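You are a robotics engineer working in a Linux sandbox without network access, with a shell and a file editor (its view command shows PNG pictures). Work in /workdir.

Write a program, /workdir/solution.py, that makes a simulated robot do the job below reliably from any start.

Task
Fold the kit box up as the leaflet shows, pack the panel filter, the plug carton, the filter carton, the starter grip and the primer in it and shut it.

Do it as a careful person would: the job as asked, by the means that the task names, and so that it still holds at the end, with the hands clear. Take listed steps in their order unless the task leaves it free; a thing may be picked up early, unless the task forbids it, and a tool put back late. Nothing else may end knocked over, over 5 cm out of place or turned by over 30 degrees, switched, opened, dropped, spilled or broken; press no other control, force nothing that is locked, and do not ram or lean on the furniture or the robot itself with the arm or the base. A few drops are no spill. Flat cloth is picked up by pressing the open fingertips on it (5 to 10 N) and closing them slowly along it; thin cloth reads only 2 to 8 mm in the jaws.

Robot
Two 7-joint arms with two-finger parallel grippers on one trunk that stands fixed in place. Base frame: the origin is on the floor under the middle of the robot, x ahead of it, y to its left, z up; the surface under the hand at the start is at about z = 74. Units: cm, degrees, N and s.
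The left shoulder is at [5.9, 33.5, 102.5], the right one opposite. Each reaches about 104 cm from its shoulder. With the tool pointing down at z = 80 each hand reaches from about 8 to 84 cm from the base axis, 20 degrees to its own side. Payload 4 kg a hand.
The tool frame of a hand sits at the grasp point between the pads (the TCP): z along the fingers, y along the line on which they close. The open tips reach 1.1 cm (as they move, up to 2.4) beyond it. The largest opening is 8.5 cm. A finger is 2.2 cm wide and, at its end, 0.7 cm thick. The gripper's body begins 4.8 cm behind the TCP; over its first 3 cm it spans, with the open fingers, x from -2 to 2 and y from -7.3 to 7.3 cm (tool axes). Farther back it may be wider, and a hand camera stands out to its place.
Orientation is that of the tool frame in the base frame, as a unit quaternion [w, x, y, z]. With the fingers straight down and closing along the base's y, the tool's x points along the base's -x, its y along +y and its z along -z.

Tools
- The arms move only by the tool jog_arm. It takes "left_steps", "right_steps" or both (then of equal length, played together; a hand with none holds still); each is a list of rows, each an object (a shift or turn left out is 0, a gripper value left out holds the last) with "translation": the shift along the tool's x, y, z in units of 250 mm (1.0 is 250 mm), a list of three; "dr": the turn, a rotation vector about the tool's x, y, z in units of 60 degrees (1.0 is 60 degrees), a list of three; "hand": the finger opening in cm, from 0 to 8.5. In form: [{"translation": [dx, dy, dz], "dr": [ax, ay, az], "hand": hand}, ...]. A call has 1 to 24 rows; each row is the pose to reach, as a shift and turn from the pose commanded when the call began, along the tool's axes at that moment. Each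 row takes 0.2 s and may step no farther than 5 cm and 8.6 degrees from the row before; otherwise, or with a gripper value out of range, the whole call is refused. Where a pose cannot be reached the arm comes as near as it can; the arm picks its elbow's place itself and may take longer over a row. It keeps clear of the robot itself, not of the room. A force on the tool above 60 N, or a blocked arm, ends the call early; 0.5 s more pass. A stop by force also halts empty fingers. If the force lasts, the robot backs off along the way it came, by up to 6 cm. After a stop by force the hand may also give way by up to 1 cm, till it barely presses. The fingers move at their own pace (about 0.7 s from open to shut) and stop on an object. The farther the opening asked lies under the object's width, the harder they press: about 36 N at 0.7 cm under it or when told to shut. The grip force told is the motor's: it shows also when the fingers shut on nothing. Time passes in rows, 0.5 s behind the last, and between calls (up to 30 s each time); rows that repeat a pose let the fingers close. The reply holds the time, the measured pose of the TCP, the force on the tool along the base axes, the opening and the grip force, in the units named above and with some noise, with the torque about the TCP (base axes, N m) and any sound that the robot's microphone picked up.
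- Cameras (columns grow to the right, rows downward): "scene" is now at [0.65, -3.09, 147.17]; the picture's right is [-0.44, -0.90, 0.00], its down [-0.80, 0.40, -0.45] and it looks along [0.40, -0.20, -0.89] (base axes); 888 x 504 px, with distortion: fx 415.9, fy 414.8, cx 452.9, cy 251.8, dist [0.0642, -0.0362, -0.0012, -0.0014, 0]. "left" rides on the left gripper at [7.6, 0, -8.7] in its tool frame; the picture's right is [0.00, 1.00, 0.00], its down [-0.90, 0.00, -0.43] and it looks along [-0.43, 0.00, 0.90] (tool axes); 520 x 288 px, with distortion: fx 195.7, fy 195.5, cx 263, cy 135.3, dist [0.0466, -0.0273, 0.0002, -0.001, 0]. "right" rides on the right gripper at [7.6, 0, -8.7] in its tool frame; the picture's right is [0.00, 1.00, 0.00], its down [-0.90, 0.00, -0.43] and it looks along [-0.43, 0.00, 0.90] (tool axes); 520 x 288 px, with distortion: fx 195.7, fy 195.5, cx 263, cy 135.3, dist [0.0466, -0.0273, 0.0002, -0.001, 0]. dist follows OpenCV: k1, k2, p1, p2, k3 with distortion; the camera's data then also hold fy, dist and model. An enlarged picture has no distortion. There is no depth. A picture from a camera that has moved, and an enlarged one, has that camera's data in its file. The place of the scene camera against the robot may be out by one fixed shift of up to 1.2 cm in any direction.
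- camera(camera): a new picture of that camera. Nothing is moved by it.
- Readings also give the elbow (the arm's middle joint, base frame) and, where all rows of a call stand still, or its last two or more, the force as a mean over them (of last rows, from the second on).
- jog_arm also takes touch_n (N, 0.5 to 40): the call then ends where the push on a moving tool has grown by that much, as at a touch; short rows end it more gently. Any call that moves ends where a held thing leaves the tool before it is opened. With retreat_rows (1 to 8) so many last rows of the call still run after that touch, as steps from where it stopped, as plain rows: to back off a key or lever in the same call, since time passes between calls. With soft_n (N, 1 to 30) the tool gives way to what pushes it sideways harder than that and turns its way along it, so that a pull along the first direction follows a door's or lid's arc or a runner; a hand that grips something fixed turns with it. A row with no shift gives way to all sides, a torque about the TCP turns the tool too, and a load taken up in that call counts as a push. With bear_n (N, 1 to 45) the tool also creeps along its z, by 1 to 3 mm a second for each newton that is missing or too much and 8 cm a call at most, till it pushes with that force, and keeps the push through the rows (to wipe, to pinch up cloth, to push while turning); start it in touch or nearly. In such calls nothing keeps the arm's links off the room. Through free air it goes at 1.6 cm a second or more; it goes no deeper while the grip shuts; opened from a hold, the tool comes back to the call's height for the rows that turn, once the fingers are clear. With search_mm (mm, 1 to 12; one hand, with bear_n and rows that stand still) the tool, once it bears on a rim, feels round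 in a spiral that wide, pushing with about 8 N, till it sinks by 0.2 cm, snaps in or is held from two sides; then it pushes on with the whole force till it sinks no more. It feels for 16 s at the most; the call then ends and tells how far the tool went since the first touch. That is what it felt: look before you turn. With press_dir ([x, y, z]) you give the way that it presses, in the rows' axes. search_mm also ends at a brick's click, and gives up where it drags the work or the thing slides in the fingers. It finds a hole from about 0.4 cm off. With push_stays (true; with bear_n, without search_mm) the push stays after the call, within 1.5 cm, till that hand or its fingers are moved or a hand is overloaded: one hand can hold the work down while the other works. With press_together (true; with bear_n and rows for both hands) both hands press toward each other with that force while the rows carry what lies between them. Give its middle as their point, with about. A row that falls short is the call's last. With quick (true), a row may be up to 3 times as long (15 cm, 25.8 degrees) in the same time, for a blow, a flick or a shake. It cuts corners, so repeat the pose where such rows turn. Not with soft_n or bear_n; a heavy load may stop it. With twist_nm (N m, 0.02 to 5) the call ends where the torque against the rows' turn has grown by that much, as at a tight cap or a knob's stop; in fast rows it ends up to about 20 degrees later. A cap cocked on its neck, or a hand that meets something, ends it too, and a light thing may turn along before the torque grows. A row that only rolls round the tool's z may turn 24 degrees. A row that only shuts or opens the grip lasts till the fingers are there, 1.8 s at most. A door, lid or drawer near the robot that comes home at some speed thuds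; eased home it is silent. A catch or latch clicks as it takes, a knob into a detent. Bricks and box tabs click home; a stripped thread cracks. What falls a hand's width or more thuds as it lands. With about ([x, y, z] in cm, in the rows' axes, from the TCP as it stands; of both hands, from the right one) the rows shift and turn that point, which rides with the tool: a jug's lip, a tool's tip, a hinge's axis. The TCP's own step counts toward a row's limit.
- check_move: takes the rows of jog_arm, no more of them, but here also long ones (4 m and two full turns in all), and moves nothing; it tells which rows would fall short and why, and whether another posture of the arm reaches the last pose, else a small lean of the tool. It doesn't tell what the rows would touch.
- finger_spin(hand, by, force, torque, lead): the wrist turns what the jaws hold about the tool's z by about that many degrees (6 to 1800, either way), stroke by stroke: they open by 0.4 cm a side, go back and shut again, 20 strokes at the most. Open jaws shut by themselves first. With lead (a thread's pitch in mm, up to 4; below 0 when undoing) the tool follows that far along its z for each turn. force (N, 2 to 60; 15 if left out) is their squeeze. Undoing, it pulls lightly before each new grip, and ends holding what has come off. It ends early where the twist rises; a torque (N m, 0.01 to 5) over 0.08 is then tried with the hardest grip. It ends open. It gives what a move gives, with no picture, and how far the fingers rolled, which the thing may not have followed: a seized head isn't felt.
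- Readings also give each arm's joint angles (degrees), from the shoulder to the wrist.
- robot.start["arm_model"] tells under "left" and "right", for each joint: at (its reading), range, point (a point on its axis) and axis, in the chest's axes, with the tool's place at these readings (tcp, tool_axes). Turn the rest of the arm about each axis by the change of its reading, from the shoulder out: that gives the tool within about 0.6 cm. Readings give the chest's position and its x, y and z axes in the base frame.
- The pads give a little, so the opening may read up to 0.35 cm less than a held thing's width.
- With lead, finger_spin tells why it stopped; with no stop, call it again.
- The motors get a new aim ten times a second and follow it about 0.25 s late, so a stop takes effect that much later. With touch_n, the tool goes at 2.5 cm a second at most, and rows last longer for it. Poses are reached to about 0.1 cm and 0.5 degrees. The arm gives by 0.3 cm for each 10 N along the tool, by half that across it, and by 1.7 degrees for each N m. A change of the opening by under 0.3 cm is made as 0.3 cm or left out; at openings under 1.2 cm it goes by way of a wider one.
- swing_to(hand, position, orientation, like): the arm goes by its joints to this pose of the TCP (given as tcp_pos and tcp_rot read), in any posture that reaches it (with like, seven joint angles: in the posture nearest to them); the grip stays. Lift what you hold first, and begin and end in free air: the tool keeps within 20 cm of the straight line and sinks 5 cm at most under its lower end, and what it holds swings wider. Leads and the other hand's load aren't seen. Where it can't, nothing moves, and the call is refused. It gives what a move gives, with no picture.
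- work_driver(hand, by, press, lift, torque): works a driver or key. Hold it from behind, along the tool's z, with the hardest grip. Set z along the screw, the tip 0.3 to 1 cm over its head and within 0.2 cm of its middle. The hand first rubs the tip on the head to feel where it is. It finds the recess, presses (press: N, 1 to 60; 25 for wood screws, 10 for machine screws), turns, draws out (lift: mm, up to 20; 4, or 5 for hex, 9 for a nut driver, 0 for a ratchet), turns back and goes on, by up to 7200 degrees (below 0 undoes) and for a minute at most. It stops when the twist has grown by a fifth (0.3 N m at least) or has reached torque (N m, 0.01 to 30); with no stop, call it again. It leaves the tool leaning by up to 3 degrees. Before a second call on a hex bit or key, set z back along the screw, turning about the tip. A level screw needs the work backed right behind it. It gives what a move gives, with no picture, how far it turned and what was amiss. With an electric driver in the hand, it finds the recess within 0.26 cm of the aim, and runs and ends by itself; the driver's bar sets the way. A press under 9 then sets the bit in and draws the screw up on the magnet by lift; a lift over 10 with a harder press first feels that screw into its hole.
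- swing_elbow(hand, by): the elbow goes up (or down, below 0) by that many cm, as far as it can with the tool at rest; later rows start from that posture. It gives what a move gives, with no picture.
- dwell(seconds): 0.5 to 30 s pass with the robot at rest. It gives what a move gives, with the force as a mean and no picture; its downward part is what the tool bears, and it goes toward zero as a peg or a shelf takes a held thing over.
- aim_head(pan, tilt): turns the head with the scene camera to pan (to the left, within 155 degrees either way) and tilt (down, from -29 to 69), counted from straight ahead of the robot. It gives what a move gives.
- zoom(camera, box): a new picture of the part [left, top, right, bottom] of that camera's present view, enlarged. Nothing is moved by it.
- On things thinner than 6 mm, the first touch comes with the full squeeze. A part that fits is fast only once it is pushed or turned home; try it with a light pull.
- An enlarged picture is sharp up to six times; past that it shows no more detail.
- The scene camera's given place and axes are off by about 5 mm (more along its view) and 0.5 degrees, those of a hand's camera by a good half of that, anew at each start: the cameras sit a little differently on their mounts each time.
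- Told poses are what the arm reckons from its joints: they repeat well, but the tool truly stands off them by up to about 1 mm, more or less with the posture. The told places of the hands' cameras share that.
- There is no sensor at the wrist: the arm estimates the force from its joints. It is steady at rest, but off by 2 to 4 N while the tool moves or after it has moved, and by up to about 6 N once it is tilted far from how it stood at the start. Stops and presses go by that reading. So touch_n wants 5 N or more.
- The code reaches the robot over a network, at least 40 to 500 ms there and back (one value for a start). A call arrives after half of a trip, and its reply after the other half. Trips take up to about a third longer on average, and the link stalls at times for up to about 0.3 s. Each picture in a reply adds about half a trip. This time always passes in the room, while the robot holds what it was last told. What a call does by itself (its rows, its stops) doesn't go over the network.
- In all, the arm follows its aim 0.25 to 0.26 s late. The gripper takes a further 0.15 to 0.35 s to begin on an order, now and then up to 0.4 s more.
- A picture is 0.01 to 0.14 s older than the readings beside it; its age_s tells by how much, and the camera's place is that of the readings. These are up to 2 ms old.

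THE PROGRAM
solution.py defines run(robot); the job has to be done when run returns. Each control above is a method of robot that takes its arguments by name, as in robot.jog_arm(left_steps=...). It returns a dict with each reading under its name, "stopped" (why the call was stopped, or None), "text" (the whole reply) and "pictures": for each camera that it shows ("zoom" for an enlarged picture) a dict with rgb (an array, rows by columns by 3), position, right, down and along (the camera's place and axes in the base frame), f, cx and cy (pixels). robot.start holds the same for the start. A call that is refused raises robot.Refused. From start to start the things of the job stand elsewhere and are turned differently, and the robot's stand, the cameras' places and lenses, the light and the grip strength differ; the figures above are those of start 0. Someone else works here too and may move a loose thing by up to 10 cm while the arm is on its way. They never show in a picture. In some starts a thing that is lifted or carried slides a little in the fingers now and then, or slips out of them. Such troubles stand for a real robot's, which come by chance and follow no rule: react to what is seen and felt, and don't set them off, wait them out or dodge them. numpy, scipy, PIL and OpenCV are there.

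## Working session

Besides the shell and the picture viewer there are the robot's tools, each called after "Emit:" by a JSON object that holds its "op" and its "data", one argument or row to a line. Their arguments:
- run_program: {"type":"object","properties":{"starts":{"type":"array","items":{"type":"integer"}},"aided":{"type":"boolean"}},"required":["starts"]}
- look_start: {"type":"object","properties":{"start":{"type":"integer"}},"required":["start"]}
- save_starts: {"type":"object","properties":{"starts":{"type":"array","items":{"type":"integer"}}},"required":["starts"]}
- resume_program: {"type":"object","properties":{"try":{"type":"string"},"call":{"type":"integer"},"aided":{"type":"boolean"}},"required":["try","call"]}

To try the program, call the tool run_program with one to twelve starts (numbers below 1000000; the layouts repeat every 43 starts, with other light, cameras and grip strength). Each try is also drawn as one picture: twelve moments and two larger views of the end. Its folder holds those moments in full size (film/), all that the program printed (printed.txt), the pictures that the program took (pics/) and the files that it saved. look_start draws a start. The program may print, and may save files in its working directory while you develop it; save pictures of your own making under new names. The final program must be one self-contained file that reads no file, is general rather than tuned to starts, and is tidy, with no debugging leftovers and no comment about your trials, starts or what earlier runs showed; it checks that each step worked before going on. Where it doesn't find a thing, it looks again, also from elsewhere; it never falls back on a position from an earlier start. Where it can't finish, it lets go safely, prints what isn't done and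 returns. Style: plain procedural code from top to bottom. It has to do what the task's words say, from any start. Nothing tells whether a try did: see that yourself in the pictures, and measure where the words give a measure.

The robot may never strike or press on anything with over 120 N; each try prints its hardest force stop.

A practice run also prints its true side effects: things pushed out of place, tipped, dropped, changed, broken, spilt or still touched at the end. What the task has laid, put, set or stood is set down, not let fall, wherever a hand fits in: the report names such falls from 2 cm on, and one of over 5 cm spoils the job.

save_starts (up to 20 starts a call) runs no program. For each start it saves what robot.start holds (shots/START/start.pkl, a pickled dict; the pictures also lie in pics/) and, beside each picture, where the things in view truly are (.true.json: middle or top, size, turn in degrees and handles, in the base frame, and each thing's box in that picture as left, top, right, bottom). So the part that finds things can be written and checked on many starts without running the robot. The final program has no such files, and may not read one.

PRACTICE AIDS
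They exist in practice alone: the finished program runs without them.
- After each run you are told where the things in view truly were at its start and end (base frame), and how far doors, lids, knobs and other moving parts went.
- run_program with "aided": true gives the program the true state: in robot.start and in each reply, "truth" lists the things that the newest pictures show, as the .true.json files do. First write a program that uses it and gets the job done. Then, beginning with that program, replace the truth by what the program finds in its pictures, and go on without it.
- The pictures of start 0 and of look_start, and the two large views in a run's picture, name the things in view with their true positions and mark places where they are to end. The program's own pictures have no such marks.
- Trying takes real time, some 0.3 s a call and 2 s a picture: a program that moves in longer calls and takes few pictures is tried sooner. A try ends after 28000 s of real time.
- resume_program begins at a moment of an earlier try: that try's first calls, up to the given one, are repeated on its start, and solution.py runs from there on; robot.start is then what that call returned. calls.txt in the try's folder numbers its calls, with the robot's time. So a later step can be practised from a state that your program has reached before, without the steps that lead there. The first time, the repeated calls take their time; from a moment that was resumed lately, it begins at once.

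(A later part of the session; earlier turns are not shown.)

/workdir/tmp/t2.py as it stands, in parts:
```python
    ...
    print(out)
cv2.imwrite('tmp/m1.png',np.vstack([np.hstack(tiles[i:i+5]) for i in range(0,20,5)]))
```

View /workdir/runs/094_start366/film.png

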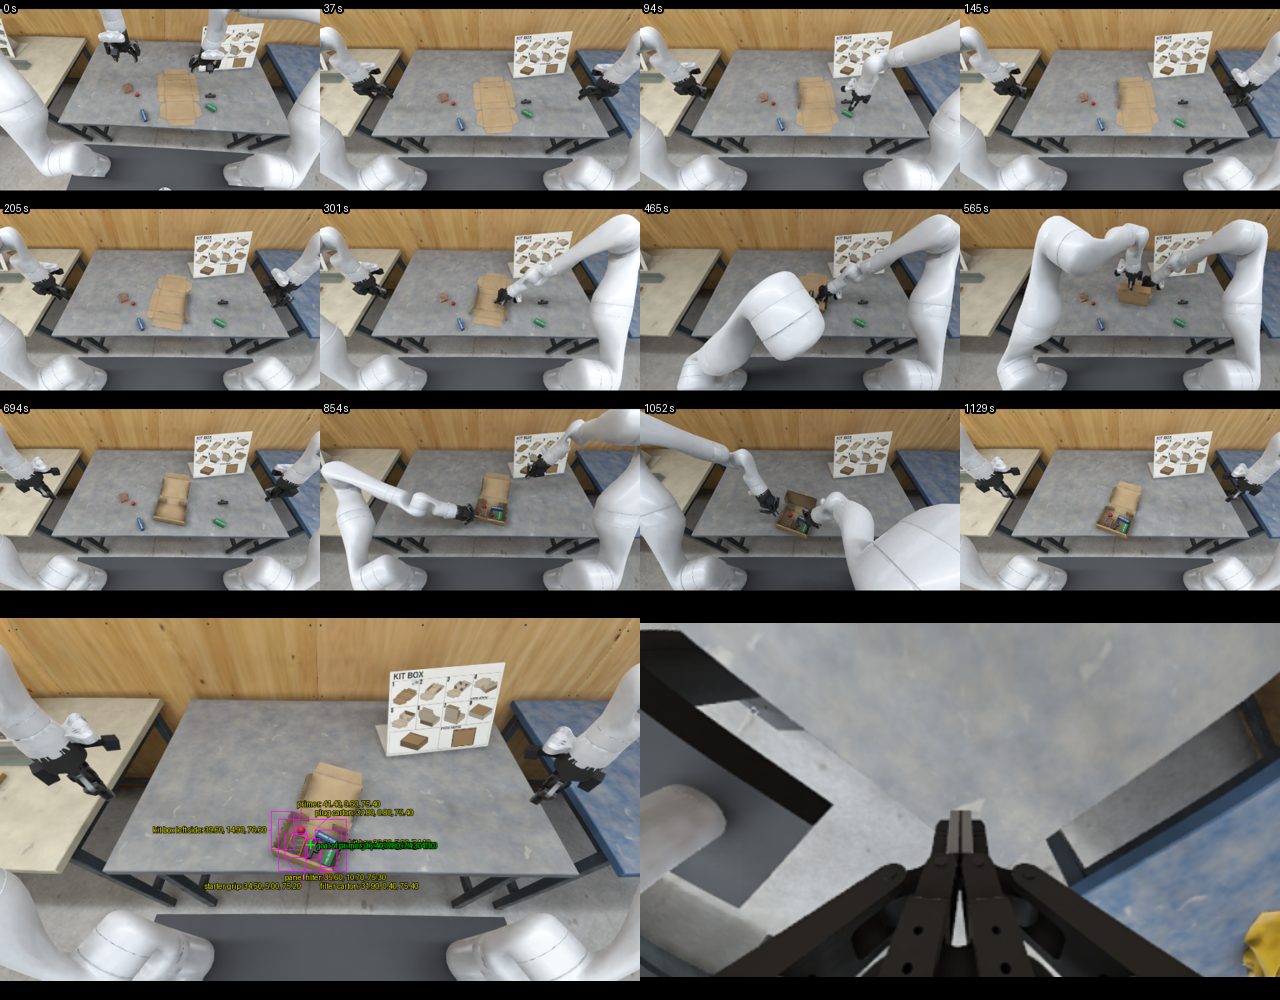

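View /workdir/runs/094_start4321/film.png

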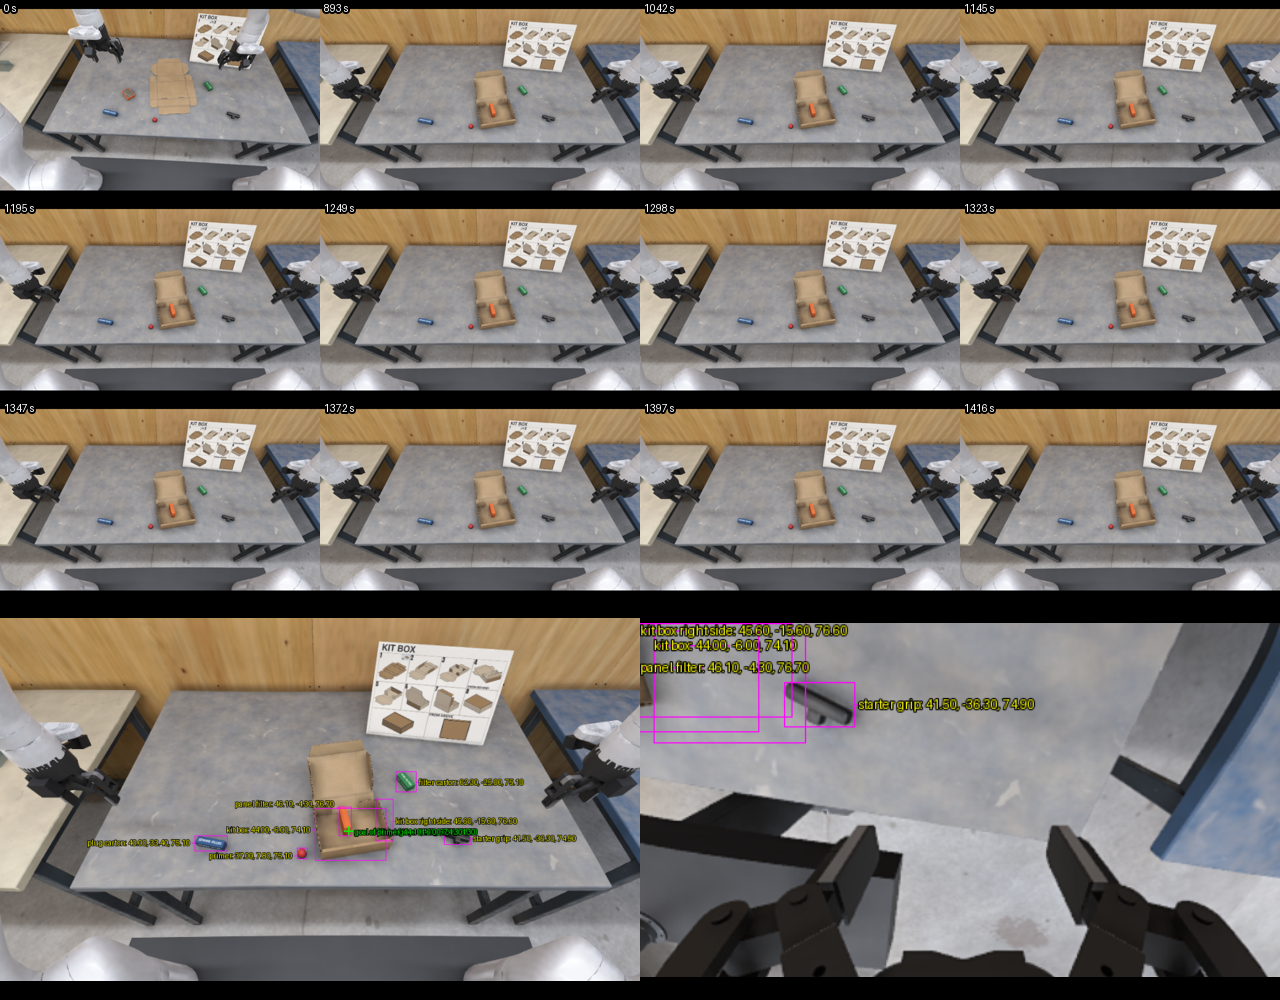

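```bash
cd /workdir; cat dev/f5_pack.py; ls runs/094_start366 | head; ls runs/094_start366/pics | tail -40 | tr '\n' ' '
```

```text
# ---------------------------------------------------------------- handling the parts

def spot_parts(hand, names):
    """Note the places of those of the parts that this hand's camera shows whole. Gives their names."""
    picture = look(hand)
    places = {name: find_part(picture, name) for name in names}
    seen = {name: place for name, place in places.items() if place is not None}
    known['parts'].update(seen)
    return list(seen)


def look_for_parts(names):
    """Find these parts with the scene camera, turning the head and then asking the hands' cameras if need be."""
    stow(*SIDE)
    missing = list(names)
    for pan in (0, 30, -30):
        if pan:
            note(known['robot'].aim_head(pan=known['pan'] + pan, tilt=60))
        picture = look('scene')
        for name in list(missing):
            place = find_part(picture, name)
            if place is not None:
                known['parts'][name] = place
                missing.remove(name)
        if not missing:
            break
    if pan:
        note(known['robot'].aim_head(pan=known['pan'], tilt=55))
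        look('scene')
    for hand, x, y in ((hand, x, y) for hand in SIDE for x, y in ((known['box'][0], known['box'][1] - 7 * SIDE[hand]),
                                                                   (52, -22 * SIDE[hand]))):
        if missing:
            travel(hand, frame([x, y, TABLE + 22], headed(hand, 270)), 8.5, height=22)
            missing = [name for name in missing if name not in spot_parts(hand, missing)]
            stow(hand)
    if missing:
        known['lost'].update({name: known['parts'].get(name, known['box']) for name in missing})
        raise RuntimeError('not found: ' + ', '.join(missing))


def obstacles(but):
    return cKDTree(np.vstack([box_points(), known['leaflet']]
                             + [part_points(name) for name in known['parts'] if name != but]))


def wrist_strain(hand, wrist):
    """By how much a place of the wrist lies too far from the shoulder, too near it or too far across the chest."""
    distance = np.linalg.norm(wrist - shoulder(hand))
    across = SIDE[hand] * wrist[1] - max(0.0, wrist[0] - 26)
    return max(0.0, distance - 71.7, 26.5 - distance, across / 2)


def stage_strain(stage, place, leading):
    """The most strain on a wrist in a stage of the work, with the box at this place and this hand leading."""
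    return max(wrist_strain(hand, carry(on_table(place), [SIDE[hand] * x, y, z]))
               for hand, wrists in zip((leading, OTHER[leading]), stage['wrists']) for x, y, z in wrists)


def strain(hand, pose):
    """By how much a pose lies outside what the arm reaches with ease."""
    wrist = carry(pose, [0, 0, -31])
    x, y, _ = wrist - shoulder(hand)
    last_joint = 183 - SIDE[hand] * np.degrees(np.arctan2(y, x)) - heading(hand, pose[:3, :3])
    return max(wrist_strain(hand, wrist), (abs(last_joint) - 145) / 5)


def plan_grasp(name, lengthwise=False):
    """The best way to take a part from above: (hand, pose, its width there, opening), or None if it is hemmed in."""
    place = known['parts'][name]
    things = obstacles(name)
    turns = range(0, 360, 30 if name == 'primer' else 90 if lengthwise else 180)
    shifts = (0,) if name in ('primer', 'starter grip') else (0, 1, -1, 2, -2)
    choices = []
    for turn, shift, pitch, slack in product(turns, shifts, (0, 15, -15), (1.8, 0.8)):
        width = 2.3 if name == 'primer' and name not in known['lost'] else PARTS[name][turn % 180 == 0]
        height = floor_under(place) + (0.55 if name == 'primer' else 0.7) + 1.1 * abs(sin(pitch))
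        axes = rot([0, 0, 1], turn) @ lean(pitch, 0, (1, 0, 0))
        pose = tip([shift * (turn % 180 == 0), 0, height], axes, width, place)
        wide = min(8.5, width + slack)
        room = np.array([clearance(things, raised(pose, up), gap) - spare
                         for up, gap, spare in ((0, width, 0), (0, wide, 0), (3, wide, 0.3), (7, wide, 0.3))])
        for hand in SIDE:
            side = heading(hand, pose[:3, :3])
            if room.min() > 0.25 * known['bumps'].count(name) - 0.05 and side < 300:
                cost = (2 * np.maximum(0, 0.6 - room).sum() + 0.4 * abs(shift) + abs(pitch) / 12 + (slack < 1)
                        + 0.2 * width + max(0, abs(side - 135) - 90) / 50 + 0.02 * SIDE[hand] * place[1]
                        + 2 * max(strain(hand, pose), strain(hand, raised(pose, 8))))
                choices.append((cost, hand, pose, width, wide))
    return min(choices, key=lambda choice: choice[0])[1:] if choices else None


def in_hand(hand, name, held):
    """Whether the hand's camera shows the part between the fingers."""
    picture = look(hand)
    shape = np.vstack([carry(measured(hand) @ held, piece) for piece in part_pieces(name)])
    mask = np.zeros(picture['light'].shape, np.uint8)
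    cv2.fillPoly(mask, [cv2.convexHull(np.round(project(picture, shape)).astype(np.int32))], 1)
    return part_masks(picture, name)[0][mask > 0].mean() > 0.12 and squeeze(hand) > 2


def way_out(name):
    """The shift along the table, or along the box's floor, that gives a part the most room."""
    place, things = known['parts'][name], obstacles(name).data
    rims, outline = cKDTree(things[np.abs(things[:, 2] - TABLE - 3) < 2.4, :2]), part_points(name)[:, :2]

    def room(shift):
        gaps = [np.minimum(rims.query(outline + t * shift[:2])[0], 2.5) for t in (0.3, 0.6, 1)]
        return sum(gap.min() + 0.3 * gap.mean() for gap in gaps) - 0.1 * np.linalg.norm(shift)

    shifts = [far * np.array([cos(a), sin(a), 0]) for far in (1.5, 3, 4.5, 6) for a in range(0, 360, 15)]
    return max((shift for shift in shifts if (floor_under(place + shift) > 0) == (floor_under(place) > 0)
                and place[0] + shift[0] > min(place[0], known['edge'] + 6)), key=room)


def flap_hand():
    """The hand that reaches the far end of the flat lid more easily."""
    far_end = carry(on_table(known['box']), [0, 30, 0])
    return min(SIDE, key=lambda hand: np.linalg.norm(far_end - shoulder(hand)))


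def lid_hand():
    """The hand that swings the lid over, so chosen that the other one reaches the front wall."""
    return min(SIDE, key=lambda hand: stage_strain(STAGES['shutting'], known['box'], hand) - (hand == flap_hand()))


def steady_tray(hand):
    """Keep the tray from sliding: closed fingers, leaning well aside, press on the front wall's top."""
    s = SIDE[hand]

    def at(z):
        return tip([6.5 * s, -7, z], lean(-45 * s, 24, (s, 0, 0)))

    travel(hand, at(10), 0)
    locate_box()
    move(hand, [at(10), at(6.8)], hold=1)
    move(hand, [at(4.9)], step=0.5, hold=2)


def drag(name):
    """Press closed fingers on a part that is hemmed in, and draw it to where it has more room."""
    place, shift, things = known['parts'][name], way_out(name), obstacles(name)
    top = carry(on_table(place), [0, 0.7 * (name == 'starter grip'), floor_under(place) + PARTS[name][2]])
    ways = [(hand, frame(top + [0, 0, reach(0)], headed(hand, side)))
            for hand in ([lid_hand()] if floor_under(place) else SIDE) for side in range(105, 256, 15)]
    hand, pose = min(ways, key=lambda way: strain(*way) - 0.1 * SIDE[way[0]] * in_box(place)[0]
                     - min(1, clearance(things, way[1], 0)))
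    stow(OTHER[hand])
    if floor_under(place):
        stow(hand)
        steady_tray(OTHER[hand])
    travel(hand, raised(pose, 5), 0, hold=3)
    idle = force(hand)[2]
    if move(hand, [raised(pose, TABLE + 1.2 - top[2])], step=0.4, hold=1, touch_n=6):
        start = known['aims'][hand]
        end = frame(start[:3, 3] + shift, start[:3, :3])
        move(hand, [start] * 4 + [end], step=0.4, hold=2, bear_n=float(max(idle + 6, 3)))
        known['aims'][hand] = measured(hand)
        known['parts'][name] = place + shift
    move(hand, [raised(known['aims'][hand], 6), (raised(known['aims'][hand], 10), 8.5)], step=1.5, hold=3)
    seen = spot_parts(hand, [name])
    stow(*SIDE)
    locate_box()
    if not seen:
        look_for_parts([name])


def pick(name, lengthwise=False):
    """Take a part and lift it a little. Gives the hand and the part's frame in the tool's."""
    hovering = None
    for _ in range(7):
        plan = plan_grasp(name, lengthwise)
        if plan is None:
            (set_aside if plan_grasp(name, lengthwise=True) else drag)(name)
            hovering = None
            continue
        hand, pose, width, wide = plan
        above = raised(pose, 8)
        if hovering == hand and np.linalg.norm(known['aims'][hand][:3, 3] - above[:3, 3]) < 2.5:
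            break
        if hovering == OTHER[hand] or np.linalg.norm(known['aims'][OTHER[hand]][:2, 3] - pose[:2, 3]) < 30:
            stow(OTHER[hand])
        travel(hand, above, 8.5, hold=1)
        hovering = hand
        if name not in spot_parts(hand, [other for other in PARTS if other not in known['packed']]):
            look_for_parts([name])
            hovering = None
    else:
        raise RuntimeError('the fingers do not get round the ' + name)
    travel(hand, above, wide, hold=2)
    move(hand, [raised(pose, 4.8)])
    if move(hand, [pose], step=0.5, hold=1, touch_n=9):
        known['bumps'].append(name)
        raise RuntimeError('the fingers meet something beside the ' + name)
    for under in np.arange(0.25, min(width - 1, 3), 0.3):
        grip(hand, width - under, hold=2)
        if squeeze(hand) >= 5:
            break
    if opening(hand) > width + 0.5:
        raise RuntimeError('more than the %s is between the fingers' % name)
    place = known['parts'].pop(name)
    yaw = np.degrees(np.arctan2(pose[1, 0], pose[0, 0])) if name == 'primer' else place[2]
    held = np.linalg.inv(pose) @ raised(on_table([*place[:2], yaw]), floor_under(place))
    known['carried'] = (hand, name, held)
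    move(hand, [raised(pose, 2.9)], step=1, hold=1)
    if not in_hand(hand, name, held):
        raise RuntimeError('the %s is not in the hand' % name)
    return hand, held


def carry_to(hand, name, held, pose):
    """Carry a part to above this pose: low over the table, round the raised lid and just over the walls."""
    box = on_table(known['box'])
    start = known['aims'][hand]
    x, y, _ = carry(np.linalg.inv(box), start[:3, 3])
    path = []
    if y > 8 and floor_under(pose[:3, 3]):
        path = [frame(carry(box, [np.sign(x) * max(abs(x), 20), back, 0]), start[:3, :3]) for back in (y, 5)]
    known['aims'][hand] = path[-1] if path else start
    path = [start] + path + flight(hand, pose, 0)[:-1]
    known['aims'][hand] = start
    over = -(start[:3, :3] @ held[:3, 3])[2]
    walls = 6.1 if any(known['folds'].values()) else 2.9
    for i, stop in enumerate(path):
        outside = np.linalg.norm(np.maximum(np.abs(in_box(stop[:3, 3])[:2]) - [9.8, 7.3], 0))
        path[i] = frame([*stop[:2, 3], TABLE + over + np.interp(outside, [7, 11], [walls, 2.9])], stop[:3, :3])
    if move(hand, path, hold=1) or squeeze(hand) < 2:
        raise RuntimeError('the %s slipped out of the hand' % name)


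def put(hand, name, held, place):
    """Set the held part down at a place (or half a turn round) and take the hand up off it."""
    poses = [raised(on_table(place + [0, 0, turn]), floor_under(place)) @ np.linalg.inv(held) for turn in (0, 180)]
    things = obstacles(name)
    pose = min(poses, key=lambda pose: abs(heading(hand, pose[:3, :3]) - 150) / 100 + strain(hand, pose)
               - 3 * min(0.2, clearance(things, pose, opening(hand) + 0.5)))
    carry_to(hand, name, held, pose)
    move(hand, [raised(pose, 3)], step=1.5, hold=1)
    move(hand, [raised(pose, -0.1)], step=0.4, hold=1, touch_n=7)
    if squeeze(hand) < 2:
        raise RuntimeError('the %s slipped out of the hand' % name)
    if floor_under(place) and measured(hand)[2, 3] > pose[2, 3] + 1.4:
        raise RuntimeError('the %s rests on something' % name)
    grip(hand, min(8.5, opening(hand) + 0.7), hold=2)
    known['carried'] = None
    known['parts'][name] = place
    move(hand, [raised(pose, 3), raised(pose, 7), (raised(pose, 11), 8.5)], step=1.5, hold=3)


def free_place(name, near, taken):
    """The nearest place on the bare table that leaves room round a part."""
    things = cKDTree(np.vstack([taken, box_points()[:, :2], known['leaflet'][:, :2]]
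                               + [part_points(other)[:, :2] for other in known['parts'] if other != name]))
    places = np.array([(x, y) for x in np.arange(max(known['edge'] + 8, 34), 66, 2) for y in np.arange(-44, 45, 2)])
    costs = np.linalg.norm(places - near[:2], axis=1) + 10 * np.maximum(0, 9 - things.query(places)[0])
    costs += [100 * (floor_under([*place, 0]) > 0) for place in places]
    return np.append(places[costs.argmin()], near[2])


def set_aside(name, taken=np.zeros((0, 2))):
    """Lay a part on a free place of the table, off the spots that are taken."""
    place = free_place(name, known['parts'][name], taken)
    hand, held = pick(name, lengthwise=True)
    put(hand, name, held, place)
    spot_parts(hand, [name])
    stow(hand)


def well_packed(name):
    """Whether a part lies near its slot and clear of where the wings and the flap go in.

    One that has fallen may lie on its side, and is then seen less exactly.
    """
    x, y, _ = carry(np.linalg.inv(on_table(known['box'])), part_points(name)).T
    off = np.linalg.norm(known['parts'][name][:2] - slot_of(name)[:2])
    return max(off - 1.2, np.abs(x).max() - 8.4, -5.5 - y.min(), y.max() - 5.7) < 0.6 * (name in known['lost'])


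def pack(name):
    """Lay a part in its slot and see that it lies there."""
    locate_box()
    if name not in known['parts']:
        look_for_parts([name])
    hand, held = pick(name)
    locate_box()
    put(hand, name, held, slot_of(name))
    if name not in spot_parts(hand, [name]):
        del known['parts'][name]
    park(hand)
    if name not in known['parts'] or not well_packed(name):
        raise RuntimeError('the %s does not lie in its place' % name)
    known['packed'].append(name)
calls.txt
film
film.png
pics
printed.txt
solution.py
580_zoom.json 580_zoom.png 581_scene.json 581_scene.png 582_zoom.json 582_zoom.png 586_zoom.json 586_zoom.png 588_zoom.json 588_zoom.png 596_zoom.json 596_zoom.png 597_left.json 597_left.png 598_right.json 598_right.png 599_scene.json 599_scene.png 600_zoom.json 600_zoom.png 621_left.json 621_left.png 623_zoom.json 623_zoom.png 624_zoom.json 624_zoom.png 625_scene.json 625_scene.png 626_zoom.json 626_zoom.png 631_zoom.json 631_zoom.png 632_scene.json 632_scene.png 633_zoom.json 633_zoom.png 634_scene.json 634_scene.png 635_zoom.json 635_zoom.png 
```

```bash
cd /workdir; head -3 runs/094_start366/calls.txt | cut -c1-200; sed -n '425,520p' runs/094_start366/calls.txt | cut -c1-110 | awk '{printf "%s | ", $0} NR%3==0{print ""}' | head -40; ls runs/094_start366/pics/*.png | xargs -n1 basename | tail -75 | tr '\n' ' '; ls tmp | head -80 | tr '\n' ' '; cat dev/dbg.py
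```

```text
1 2.5 s jog_arm
2 8.8 s swing_to
3 15.1 s swing_to
425 815.6 s camera | 426 817.6 s jog_arm | 427 818.6 s jog_arm | 
428 821.4 s jog_arm | 429 824.0 s jog_arm | 430 825.4 s jog_arm | 
431 825.4 s camera | 432 825.6 s zoom | 433 829.4 s jog_arm | 
434 830.6 s jog_arm | 435 833.0 s jog_arm | 436 834.6 s jog_arm | 
437 837.6 s jog_arm | 438 837.7 s camera | 439 840.2 s jog_arm | 
440 841.8 s jog_arm | 441 841.9 s zoom | 442 847.5 s jog_arm | 
443 848.3 s jog_arm | 444 848.4 s zoom | 445 850.0 s jog_arm | 
446 851.8 s jog_arm | 447 854.4 s jog_arm | 448 857.0 s jog_arm | 
449 862.4 s jog_arm | 450 865.4 s jog_arm | 451 866.8 s jog_arm | 
452 869.1 s jog_arm | 453 870.3 s jog_arm | 454 870.4 s zoom | 
455 874.3 s jog_arm | 456 875.7 s jog_arm | 457 877.8 s jog_arm | 
458 880.4 s jog_arm | 459 881.8 s jog_arm | 460 883.4 s jog_arm | 
461 884.8 s jog_arm | 462 886.2 s jog_arm | 463 887.6 s jog_arm | 
464 889.2 s jog_arm | 465 890.8 s jog_arm | 466 892.4 s jog_arm | 
467 894.0 s jog_arm | 468 896.7 s jog_arm | 469 898.7 s jog_arm | 
470 901.3 s jog_arm | 471 903.5 s jog_arm | 472 905.5 s jog_arm | 
473 907.9 s jog_arm | 474 912.1 s jog_arm | 475 912.2 s camera | 
476 914.1 s jog_arm | 477 914.2 s zoom | 478 916.3 s zoom | 
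479 920.5 s jog_arm | 480 923.3 s jog_arm | 481 927.4 s swing_to | 
482 930.5 s jog_arm | 483 930.6 s zoom | 484 936.0 s jog_arm | 
485 936.1 s zoom | 486 937.8 s jog_arm | 487 939.6 s jog_arm | 
488 942.8 s jog_arm | 489 945.3 s jog_arm | 490 949.2 s jog_arm | 
491 953.2 s jog_arm | 492 956.0 s jog_arm | 493 956.1 s zoom | 
494 961.1 s jog_arm | 495 961.2 s zoom | 496 962.8 s jog_arm | 
497 964.6 s jog_arm | 498 967.8 s jog_arm | 499 971.0 s jog_arm | 
500 972.4 s jog_arm | 501 974.0 s jog_arm | 502 975.2 s jog_arm | 
503 975.3 s zoom | 504 975.7 s camera | 505 975.9 s camera | 
506 976.2 s camera | 507 976.5 s zoom | 508 980.6 s jog_arm | 
509 982.0 s jog_arm | 510 984.2 s jog_arm | 511 986.8 s jog_arm | 
512 988.2 s jog_arm | 513 989.8 s jog_arm | 514 991.2 s jog_arm | 
515 992.6 s jog_arm | 516 994.0 s jog_arm | 517 995.6 s jog_arm | 
518 997.2 s jog_arm | 519 998.8 s jog_arm | 520 1000.5 s jog_arm | 
347_left.png 349_zoom.png 351_zoom.png 358_zoom.png 371_right.png 373_zoom.png 374_zoom.png 384_right.png 386_zoom.png 388_zoom.png 393_zoom.png 396_scene.png 397_zoom.png 398_zoom.png 400_left.png 406_left.png 407_zoom.png 413_left.png 415_zoom.png 417_left.png 424_left.png 425_zoom.png 431_left.png 433_zoom.png 435_right.png 441_right.png 442_zoom.png 449_right.png 451_zoom.png 453_right.png 459_right.png 460_zoom.png 466_right.png 469_zoom.png 471_left.png 477_left.png 478_zoom.png 484_left.png 487_zoom.png 490_zoom.png 501_zoom.png 523_left.png 525_zoom.png 526_zoom.png 531_zoom.png 533_zoom.png 542_zoom.png 544_zoom.png 552_zoom.png 553_left.png 554_right.png 555_scene.png 556_zoom.png 577_left.png 579_zoom.png 580_zoom.png 581_scene.png 582_zoom.png 586_zoom.png 588_zoom.png 596_zoom.png 597_left.png 598_right.png 599_scene.png 600_zoom.png 621_left.png 623_zoom.png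 624_zoom.png 625_scene.png 626_zoom.png 631_zoom.png 632_scene.png 633_zoom.png 634_scene.png 635_zoom.png R.pkl c.py cal1.py cal2.py exp.py exp2.py lay.py lay.txt lf.py lf2.py lf3.py m1.png m2.png new.py o.png o1.png r.png t1.py t10.py t11.py t2.py t20.py t21.py t22.py t23.py t3.py t4.py t5.py t6.py t7.py t8.py t9.py v208_54_fit.png v210_55_fit.png v212_56_fit.png v217_58_fit.png v219_59_fit.png 

# ================= development harness (not part of the final program)
import pickle, copy, time, base64, sys
RESUME = None
STOP = None
TRIES = 4
DBG = {'n': 0, 'snaps': {}, 'truth': {}, 'fresh': {}, 'k': 0, 'log': open('log.txt', 'w'), 'jlog': open('joints.txt', 'w')}
def dlog(*a): print(DBG['n'], *a, file=DBG['log'], flush=True)
def r1(v, d=1): return np.round(np.asarray(v, float), d).tolist()
def short(n): return ''.join(w[0] for w in n.split())
def snap(): return copy.deepcopy({k: v for k, v in known.items() if k not in ('robot', 'reading')})
class Proxy:
    def __init__(s, robot): s.r = robot; s.start = robot.start; s.Refused = robot.Refused
    def __getattr__(s, k):
        def f(**kw):
            DBG['snaps'][DBG['n']] = pickle.dumps({a: b for a, b in snap().items() if a != 'leaflet'}); DBG['n'] += 1
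            r = getattr(s.r, k)(**kw)
            if r.get('pictures'):
                DBG['fresh'] = {t['name']: t for t in r.get('truth') or []}; DBG['truth'].update(DBG['fresh'])
            ex = [l for l in r['text'].split('\n') if l.startswith(('stopped', 'heard')) or 'out of reach' in l]
            if ex: dlog('  TXT', ' / '.join(ex)[:260])
            if k == 'swing_to' or k == 'jog_arm' and 'box' not in known: print(DBG['n'], k, *[f"{h[0]} {r1(r[h + '_tcp_pos'], 0)} j{r1(r[h + '_joint angles'], 0)} e{r1(r[h + '_elbow'], 0)}" for h in SIDE], file=DBG['jlog'], flush=True)
            if k == 'jog_arm' and 'box' in known:
                known['reading'] = r; st = [f.name for f in __import__('traceback').extract_stack()]
                who = [x for x in st if x not in ('f', 'move', 'move_both', 'w', '<module>')][-2:]
                print(DBG['n'], '/'.join(who), *[f"{h[0]} {r1(r[h + '_tcp_pos'], 0)} h{heading(h, measured(h)[:3, :3]):.0f} j{r1(r[h + '_joint angles'], 0)} e{r1(r[h + '_elbow'], 0)}" for h in SIDE if h + '_steps' in kw], file=DBG['jlog'], flush=True)
                dlog('   .', '/'.join(who), *[f"{h[0]}{r1(fingertip(h))} F{r1(force(h), 0)} w{r[h + '_grip_width']}/{r[h + '_finger_force']:.0f}" for h in SIDE if h + '_steps' in kw or h in known['holding'] or 'press_tabs_home' in who])
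            return r
        return f
def tfolds(): return {n[8:].replace('left lid wing', 'left wing').replace('right lid wing', 'right wing').replace('lid flap', 'flap'): t['now'] for n, t in DBG['fresh'].items() if 'now' in t}
def keep(tag, picture, **more):
    DBG['k'] += 1; name = f"v{DBG['n']:03d}_{DBG['k']}_{tag}"
    raw = {k: v for k, v in picture.items() if k not in ('rgb', 'warmth', 'green', 'light', 'card', 'hidden')}
    pickle.dump(dict(picture=raw, png=cv2.imencode('.png', picture['rgb'])[1], known={a: b for a, b in snap().items() if a != 'leaflet'},
                     reading={k: v for k, v in known['reading'].items() if k.startswith(('left_', 'right_'))}, truth=DBG['fresh'], **more), open(name + '.pkl', 'wb'))
def wrap(name, after):
    g = globals()[name]
    def w(*a, **k):
        r = g(*a, **k); after(r, *a, **k); return r
    globals()[name] = w
def _loc(pic):
    b = DBG['fresh'].get('kit box'); o = f"LOC {r1(known['box'])}"
    if b:
        c = carry(panel_frames(known['box'], known['folds'])['floor'], [0, 0, .15])
        o += f" err{r1(c - b['centre'])} yaw{known['box'][2] - b['yaw']:.1f} | " + ' '.join(f"{short(n)}={a:.0f}" for n, a in tfolds().items() if abs(a) > 1.5)
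    dlog(o)
wrap('locate_box', _loc)
wrap('fit_box', lambda r, p, place, folds: (keep('fit', p, place=place), dlog(f'   fit {r[1]:.2f}') if r[1] < 0.8 else 0))
DBG['each'] = []
wrap('fold_scores', lambda r, p, n, angles: (DBG['each'].append(f"{p['camera']}:{list(angles[r.argmax()].values())}"), keep('ang', p, name=n, angles=angles)))
wrap('fit_folds', lambda r, ps, n, c: (dlog(f"ANG {n} {r} true {tfolds().get(n)}", *DBG['each']), DBG['each'].clear()))
def _part(r, p, n, z=0):
    t = DBG['fresh'].get(n)
    if DBG.get('lastpic') != DBG['n']: DBG['lastpic'] = DBG['n']; keep('parts', p)
    if r is None:
        if t and p['camera'] == 'scene': dlog('PART', n, 'missed in scene')
        elif t and np.linalg.norm(np.array(t['centre'][:2]) - measured(p['camera'])[:2, 3]) < 6: dlog('PART', n, 'missed under hand')
    elif t:
        e = np.linalg.norm(r[:2] - t['centre'][:2]); a = 0 if n == 'primer' else (r[2] - t['yaw'] + 90) % 180 - 90
        if e > 0.25 or abs(a) > 2.5: dlog(f"PART {n} {p['camera']} err {e:.2f} {a:.1f} tilt {t['tilt']}")
wrap('find_part', _part)
wrap("choose_place", lambda r, st, b: dlog('PLACE', r1(known['box']), '->', r1(r[0]), [str(x) for x in r[1]], 'edge', known['edge']))
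wrap('way_out', lambda r, n: dlog('DRAG', n, r1(in_box(known['parts'][n])), '->', r1(in_box(known['parts'][n] + r))))
wrap('plan_grasp', lambda r, n, lengthwise=False: dlog('GRASP', n, r and (r[0], r1(r[1][:3, 3]), round(heading(r[0], r[1][:3, :3])), r1(r[1][:3, 2], 2), r[2], r[3])))
wrap('in_hand', lambda r, h, n, held: dlog('HELD', n, r, *(lambda t: [r1(carry(np.linalg.inv(measured(h)), t['centre']) - carry(held, [0, 0, PARTS[n][2] / 2])), t['tilt']] if t else [])(DBG['fresh'].get(n))))
wrap('well_packed', lambda r, n: dlog('PACKED', n, r, r1(in_box(known['parts'][n]))))
wrap('calibrate', lambda r, p, pl: dlog('CAL', {c: r1(v, 2) for c, v in known['mounts'].items()}))
_calibrate = calibrate
def calibrate(pictures, place):
    pickle.dump(dict(pictures=[{k: v for k, v in p.items() if k not in ('warmth', 'green', 'light', 'card')} for p in pictures], place=place, greys=known['greys']), open('cal.pkl', 'wb'))
    _calibrate(pictures, place)
_print = print
def print(*a, **k):
    if 'file' not in k: _print(DBG['n'], *a); dlog('PRINT', *a)
    else: _print(*a, **k)
def run(robot):
    p = Proxy(robot); begin(p); first = 0
    def step_of(i, what, step):
        def s():
            DBG['tries'] = DBG.get('tries', {}); DBG['tries'][i] = DBG['tries'].get(i, 0) + 1
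            if DBG['tries'][i] > TRIES: raise SystemExit
            dlog('=== STEP', i, what, f"t={known['reading'].get('t', 0):.0f}"); known['step'] = i; step()
        return what, s
    try:
        if RESUME:
            if 'left_tcp_pos' not in robot.start: known['reading'] = robot.dwell(seconds=0.5); DBG['n'] += 1
            known.update(RESUME['known']); known['holding'] = set(known['holding']); DBG['n'] += RESUME['n']; first = RESUME['step']
        if 'custom' in globals(): custom()
        else: work_through([step_of(i, *s) for i, s in enumerate(STEPS)][first:STOP])
    except SystemExit: print('stopped by harness')
    finally:
        DBG['snaps'][DBG['n']] = pickle.dumps({a: b for a, b in snap().items() if a != 'leaflet'})
        pickle.dump({'snaps': DBG['snaps'], 'leaflet': known['leaflet']}, open('states.pkl', 'wb')); print(f"end t={known['reading'].get('t', 0):.0f}")
```

```bash
cd /workdir; cat > tmp/mont.py <<'E'
import sys,cv2,numpy as np
d=sys.argv[1]; names=sys.argv[2:]; ims=[]
for n in names:
    im=cv2.imread(f'{d}/{n}' if n.endswith(('png','jpg')) else f'{d}/pics/{n}.png'); s=min(520/im.shape[1],380/im.shape[0]); im=cv2.resize(im,None,fx=s,fy=s,interpolation=cv2.INTER_AREA)
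    c=np.zeros((380,520,3),np.uint8); c[:im.shape[0],:im.shape[1]]=im; cv2.putText(c,n,(4,16),0,0.55,(0,255,255),2); ims.append(c)
while len(ims)%3: ims.append(ims[0]*0)
cv2.imwrite('tmp/m1.png',np.vstack([np.hstack(ims[i:i+3]) for i in range(0,len(ims),3)]))
E
python3 tmp/mont.py runs/094_start366 487_zoom 490_zoom 501_zoom 523_left 525_zoom 526_zoom; ./mk tries=5
```

```text
(no output)
```

View /workdir/tmp/m1.png

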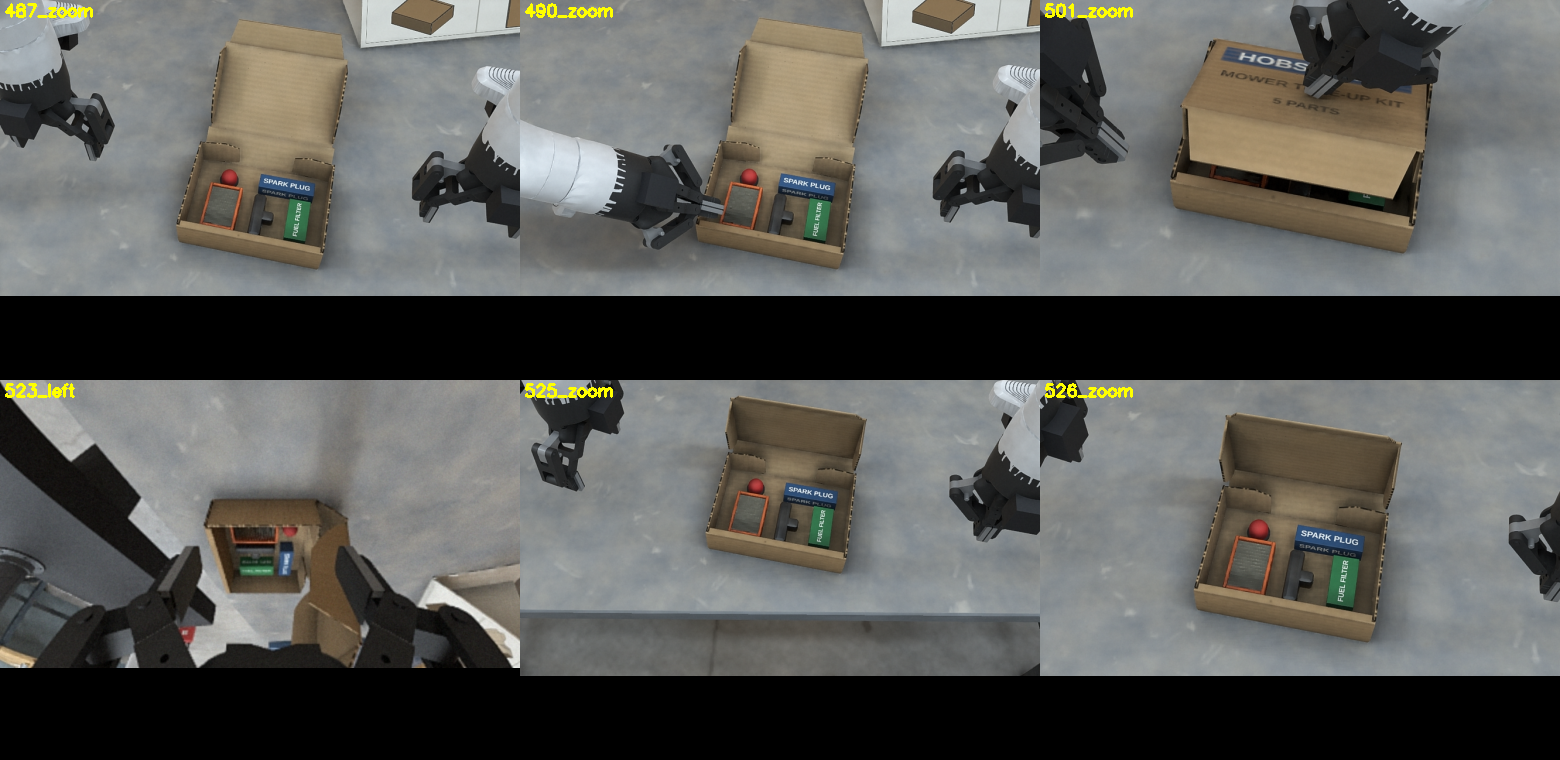

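Emit:
{"op": "run_program", "data": {
  "starts": [366,4321],
  "aided": true
}}

```text
start 366: the program ran to its end; ended at 964 s after 495 calls; force stops 0; side effects: none; picture: runs/095_start366/film.png
truly, at the start (base frame, cm): kit box middle [59.0, -6.1, 74.1], turned 95.0 degrees; panel filter middle [55.4, 29.9, 75.0], turned -156.0 degrees; kit box inside top [58.9, -6.1, 74.3], turned 95.0 degrees; plug carton middle [34.8, 15.2, 75.1], turned 26.0 degrees; filter carton middle [42.6, -27.6, 75.1], turned 56.0 degrees; starter grip middle [52.6, -28.5, 74.9], turned 95.0 degrees; primer middle [50.5, 22.2, 75.1], turned 140.0 degrees; kit box left back ear middle [50.5, -19.0, 74.1], turned to 0.0 degrees (shut 90.0, open 0.0); kit box left side middle [60.0, -18.2, 74.1], turned to 0.0 degrees (shut 90.0, open 0.0); kit box back wall middle [49.4, -6.9, 74.1], turned to -0.0 degrees (shut 90.0, open 0.0); kit box left lid wing middle [41.0, -18.7, 74.1], turned to 0.0 degrees (shut 90.0, open 0.0); kit box lid middle [40.4, -7.7, 74.1], turned to 0.0 degrees (shut 90.0, open 0.0); kit box left front ear middle [69.7, -17.4, 74.1], turned to -0.0 degrees (shut 90.0, open 0.0); kit box front wall middle [68.6, -5.3, 74.1], turned to -0.0 degrees (shut 90.0, open 0.0); kit box lid flap middle [31.7, -8.4, 74.1], turned to 0.0 degrees (shut 90.0, open 0.0); kit box right back ear middle [48.5, 5.1, 74.1], turned to 0.0 degrees (shut 90.0, open 0.0)
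truly, at the end (base frame, cm): kit box middle [43.3, -3.7, 74.1], turned -103.0 degrees; kit box inside top [43.5, -3.8, 74.3], turned -103.0 degrees; kit box right side middle [41.2, -13.2, 76.6], turned to 89.5 degrees (shut 90.0, open 0.0); kit box left side middle [45.5, 5.7, 76.6], turned to 89.5 degrees (shut 90.0, open 0.0); kit box right lid wing middle [41.7, -12.8, 77.0], turned to 88.9 degrees (shut 90.0, open 0.0); kit box left lid wing middle [45.8, 5.2, 77.0], turned to 88.9 degrees (shut 90.0, open 0.0); kit box left front ear middle [38.2, 4.4, 76.6], turned to 89.6 degrees (shut 90.0, open 0.0); kit box right front ear middle [35.2, -8.8, 76.6], turned to 89.6 degrees (shut 90.0, open 0.0); kit box right back ear middle [48.5, -12.0, 76.6], turned to 89.7 degrees (shut 90.0, open 0.0); kit box left back ear middle [51.5, 1.5, 76.6], turned to 89.7 degrees (shut 90.0, open 0.0); kit box wall top middle [36.7, -2.2, 79.1], turned to 77.9 degrees (shut 90.0, open 0.0); kit box lid middle [44.0, -3.9, 78.9], turned to 93.8 degrees (shut 90.0, open 0.0); kit box inner wall middle [37.0, -2.3, 76.8], turned to 101.1 degrees (shut 90.0, open 0.0); kit box lid flap middle [37.5, -2.4, 76.7], turned to 85.9 degrees (shut 90.0, open 0.0); kit box front wall middle [36.3, -2.1, 76.6], turned to 89.6 degrees (shut 90.0, open 0.0); kit box back wall middle [50.4, -5.3, 76.6], turned to 87.5 degrees (shut 90.0, open 0.0)
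truly, parts that move: kit box left back ear turns from 90 (shut) to 0 (open) degrees: 0 at the start, -34.4 to 155.8 on the way, 89.7 at the end; kit box left side turns from 90 (shut) to 0 (open) degrees: 0 at the start, 0 to 148.9 on the way, 89.5 at the end; kit box back wall turns from 90 (shut) to 0 (open) degrees: -0 at the start, -0.1 to 90.5 on the way, 87.5 at the end; kit box left lid wing turns from 90 (shut) to 0 (open) degrees: 0 at the start, 0 to 169.8 on the way, 88.9 at the end; kit box lid turns from 90 (shut) to 0 (open) degrees: 0 at the start, 0 to 93.8 on the way, 93.8 at the end; kit box left front ear turns from 90 (shut) to 0 (open) degrees: -0 at the start, -34.4 to 157.9 on the way, 89.6 at the end; kit box front wall turns from 90 (shut) to 0 (open) degrees: -0 at the start, -0.1 to 91.6 on the way, 89.6 at the end; kit box lid flap turns from 90 (shut) to 0 (open) degrees: 0 at the start, 0 to 104.9 on the way, 85.9 at the end
76 Trouble on the way to fold the sides up: the starter grip is not in the hand.
495 The kit box is folded, packed and shut.
495 end t=962

start 4321: the program ran to its end; ended at 896 s after 422 calls; force stops 0; side effects: none; picture: runs/095_start4321/film.png
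truly, at the start (base frame, cm): kit box middle [59.1, -1.6, 74.1], turned -84.0 degrees; panel filter middle [53.8, 25.6, 75.0], turned 40.0 degrees; kit box inside top [59.2, -1.6, 74.3], turned -84.0 degrees; plug carton middle [40.0, 33.4, 75.1], turned -102.0 degrees; filter carton middle [62.3, -25.0, 75.1], turned -154.0 degrees; starter grip middle [41.5, -36.3, 74.9], turned -108.0 degrees; primer middle [37.0, 7.8, 75.1], turned 61.0 degrees; kit box right front ear middle [50.6, -14.7, 74.1], turned to -0.0 degrees (shut 90.0, open 0.0); kit box right side middle [60.3, -13.7, 74.1], turned to 0.0 degrees (shut 90.0, open 0.0); kit box right back ear middle [69.8, -12.7, 74.1], turned to 0.0 degrees (shut 90.0, open 0.0); kit box front wall middle [49.5, -2.6, 74.1], turned to -0.0 degrees (shut 90.0, open 0.0); kit box wall top middle [46.7, -2.9, 74.1], turned to -0.0 degrees (shut 90.0, open 0.0); kit box inner wall middle [44.0, -3.2, 74.1], turned to -0.0 degrees (shut 90.0, open 0.0); kit box left front ear middle [48.1, 9.4, 74.1], turned to -0.0 degrees (shut 90.0, open 0.0); kit box right lid wing middle [79.1, -10.7, 74.1], turned to 0.0 degrees (shut 90.0, open 0.0); kit box left side middle [57.8, 10.4, 74.1], turned to 0.0 degrees (shut 90.0, open 0.0)
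truly, at the end (base frame, cm): kit box middle [44.2, -5.9, 74.1], turned -78.0 degrees; panel filter middle [41.9, -1.2, 75.3], turned 12.0 degrees; kit box inside top [44.4, -5.8, 74.3], turned -78.0 degrees; plug carton middle [48.4, -8.6, 75.4], turned -78.0 degrees; filter carton middle [43.8, -11.9, 75.4], turned -168.0 degrees; starter grip middle [42.9, -7.0, 75.2], turned -168.0 degrees; primer middle [46.9, -0.2, 75.4], turned -168.0 degrees; kit box left side middle [42.3, 3.6, 76.6], turned to 89.7 degrees (shut 90.0, open 0.0); kit box left lid wing middle [42.8, 3.2, 76.9], turned to 90.4 degrees (shut 90.0, open 0.0); kit box right side middle [46.2, -15.3, 76.6], turned to 89.7 degrees (shut 90.0, open 0.0); kit box right lid wing middle [46.5, -14.8, 76.9], turned to 90.2 degrees (shut 90.0, open 0.0); kit box left front ear middle [36.2, -0.6, 76.6], turned to 89.6 degrees (shut 90.0, open 0.0); kit box left back ear middle [49.5, 2.3, 76.6], turned to 89.9 degrees (shut 90.0, open 0.0); kit box right back ear middle [52.3, -11.2, 76.6], turned to 89.9 degrees (shut 90.0, open 0.0); kit box wall top middle [37.5, -7.2, 79.2], turned to 73.9 degrees (shut 90.0, open 0.0); kit box lid middle [44.9, -5.7, 78.7], turned to 95.2 degrees (shut 90.0, open 0.0)
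truly, parts that move: kit box right front ear turns from 90 (shut) to 0 (open) degrees: -0 at the start, -31.6 to 156.6 on the way, 89.6 at the end; kit box right side turns from 90 (shut) to 0 (open) degrees: 0 at the start, 0 to 148.2 on the way, 89.7 at the end; kit box right back ear turns from 90 (shut) to 0 (open) degrees: 0 at the start, -31.6 to 158.1 on the way, 89.9 at the end; kit box front wall turns from 90 (shut) to 0 (open) degrees: -0 at the start, -0 to 91.4 on the way, 89.7 at the end; kit box wall top turns from 90 (shut) to 0 (open) degrees: -0 at the start, -0 to 79.7 on the way, 73.9 at the end; kit box inner wall turns from 90 (shut) to 0 (open) degrees: -0 at the start, -0 to 142.3 on the way, 104.9 at the end; kit box left front ear turns from 90 (shut) to 0 (open) degrees: -0 at the start, -36.5 to 157.2 on the way, 89.6 at the end; kit box right lid wing turns from 90 (shut) to 0 (open) degrees: 0 at the start, 0 to 170.3 on the way, 90.2 at the end
326 Trouble on the way to pack the filter carton: the filter carton slipped out of the hand.
422 The kit box is folded, packed and shut.
422 end t=893
```

```bash
cd /workdir; ls runs/094_start366/pics/*.png | xargs -n1 basename | awk -F_ '$1>320 && $1<400' | tr '\n' ' '; echo; sed -n '322,368p' runs/094_start366/calls.txt | cut -c1-60 | tr '\n' '|'; python3 tmp/mont.py runs/094_start366 374_zoom 384_right 386_zoom 388_zoom 393_zoom 398_zoom; grep -n "def fold_angle" -B45 -A12 dev/f2_vis.py
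```

```text
333_zoom.png 334_zoom.png 347_left.png 349_zoom.png 351_zoom.png 358_zoom.png 371_right.png 373_zoom.png 374_zoom.png 384_right.png 386_zoom.png 388_zoom.png 393_zoom.png 396_scene.png 397_zoom.png 398_zoom.png 
322 625.9 s jog_arm|323 629.5 s jog_arm|324 631.3 s jog_arm|325 633.6 s jog_arm|326 639.0 s jog_arm|327 640.6 s jog_arm|328 643.8 s jog_arm|329 643.9 s camera|330 647.0 s jog_arm|331 647.0 s zoom|332 647.8 s zoom|333 653.2 s jog_arm|334 654.2 s jog_arm|335 656.0 s jog_arm|336 657.0 s jog_arm|337 658.4 s jog_arm|338 662.0 s jog_arm|339 664.9 s jog_arm|340 667.0 s jog_arm|341 667.1 s camera|342 670.7 s jog_arm|343 670.8 s zoom|344 674.8 s jog_arm|345 674.9 s zoom|346 678.5 s jog_arm|347 683.5 s jog_arm|348 684.5 s jog_arm|349 686.9 s jog_arm|350 687.0 s zoom|351 690.6 s jog_arm|352 693.5 s swing_to|353 693.8 s camera|354 695.1 s zoom|355 695.8 s zoom|356 699.1 s jog_arm|357 699.2 s camera|358 702.0 s jog_arm|359 703.0 s jog_arm|360 705.8 s jog_arm|361 707.5 s jog_arm|362 708.8 s jog_arm|363 709.0 s camera|364 709.1 s zoom|365 713.7 s jog_arm|366 714.9 s jog_arm|367 717.3 s jog_arm|368 718.9 s jog_arm|254-        raise RuntimeError('the pictures of the blank do not agree')
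255-    known['box'] = values[:3]
256-    known['mounts'] = dict(zip(cameras, values[3:].reshape(doubts.shape)[:, :6]))
257-
258-
259-def fit_box(picture, place, folds):
260-    """Refine the box's place; the folds that are not flat may give a little. Also tells how well it fits."""
261-    loose = [name for name, angle in folds.items() if angle]
262-    start = values = np.r_[place, [folds[name] for name in loose]]
263-    doubts = np.r_[1, 1, 4, np.full(len(loose), 1.5)]
264-
265-    def bent(values):
266-        return {**folds, **dict(zip(loose, values[3:]))}
267-
268-    def misfit(values):
269-        return np.append(edge_errors(picture, values[:3], bent(values), marks), (values - start) / doubts)
270-
271-    for span in (1.5, 0.8, 0.4):
272-        marks = edge_marks(picture, values[:3], bent(values), span)
273-        values = least_squares(misfit, values, loss='soft_l1', x_scale=doubts, max_nfev=8).x
274-    return values[:3], marks[4] * min(1, len(marks[0]) / 40)
275-
276-
277-def fold_scores(picture, name, choices):
278-    """How well each choice of folds explains the card's outline and a panel's dark cut edges."""
279-    middle = carry(panel_frames(known['box'], known['folds'])[name], [*np.mean(PANELS[name][3], 0), 0])
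280-    scale = picture['f'] / np.linalg.norm(middle - picture['eye'])
281-    size = 2 * round(0.35 * scale) + 1
282-    cuts = cv2.morphologyEx(picture['light'].astype(np.float32), cv2.MORPH_BLACKHAT, np.ones((size, size)))
283-    cuts = cv2.GaussianBlur(np.minimum(cuts, 0.5) * ~picture['hidden'] * (picture['card'] > 0.5), (0, 0), 0.1 * scale)
284-    votes = card_votes(picture)
285-    scores = []
286-    for choice in choices:
287-        folds = {**known['folds'], **choice}
288-        rim = carry(panel_frames(known['box'], folds)[name], at_height(RIMS[name][0], CARD / 2))
289-        scores.append((votes * painted(picture, box_faces(known['box'], folds))).sum() / scale ** 2
290-                      + 2 * sample(cuts, project(picture, rim)).sum())
291-    return np.array(scores)
292-
293-
294-def fit_folds(pictures, name, choices):
295-    known['folds'].update(choices[sum(fold_scores(picture, name, choices) for picture in pictures).argmax()])
296-    return known['folds'][name]
297-
298-
299:def fold_angle(pictures, name, low, high):
300-    """How far a panel stands in these pictures; it is also remembered."""
301-    return fit_folds(pictures, name, [{name: angle} for angle in range(low, high + 1, 2)])
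302-
303-
304-def box_points(margin=0.0, place=None):
305-    """Points all over the box, and as far round it as the margin."""
306-    frames = panel_frames(known['box'] if place is None else place, known['folds'])
307-    points = np.vstack([carry(frames[name], at_height(between(rim.mean(0), rim[::skip], size), CARD / 2))
308-                        for name, (rim, _) in RIMS.items() for size, skip in ((1, 1), (0.66, 3), (0.33, 6))])
309-    shifts = {(dx, dy, 0) for dx in (-margin, margin) for dy in (-margin, margin)}
310-    return np.vstack([points + shift for shift in shifts])
311-
```

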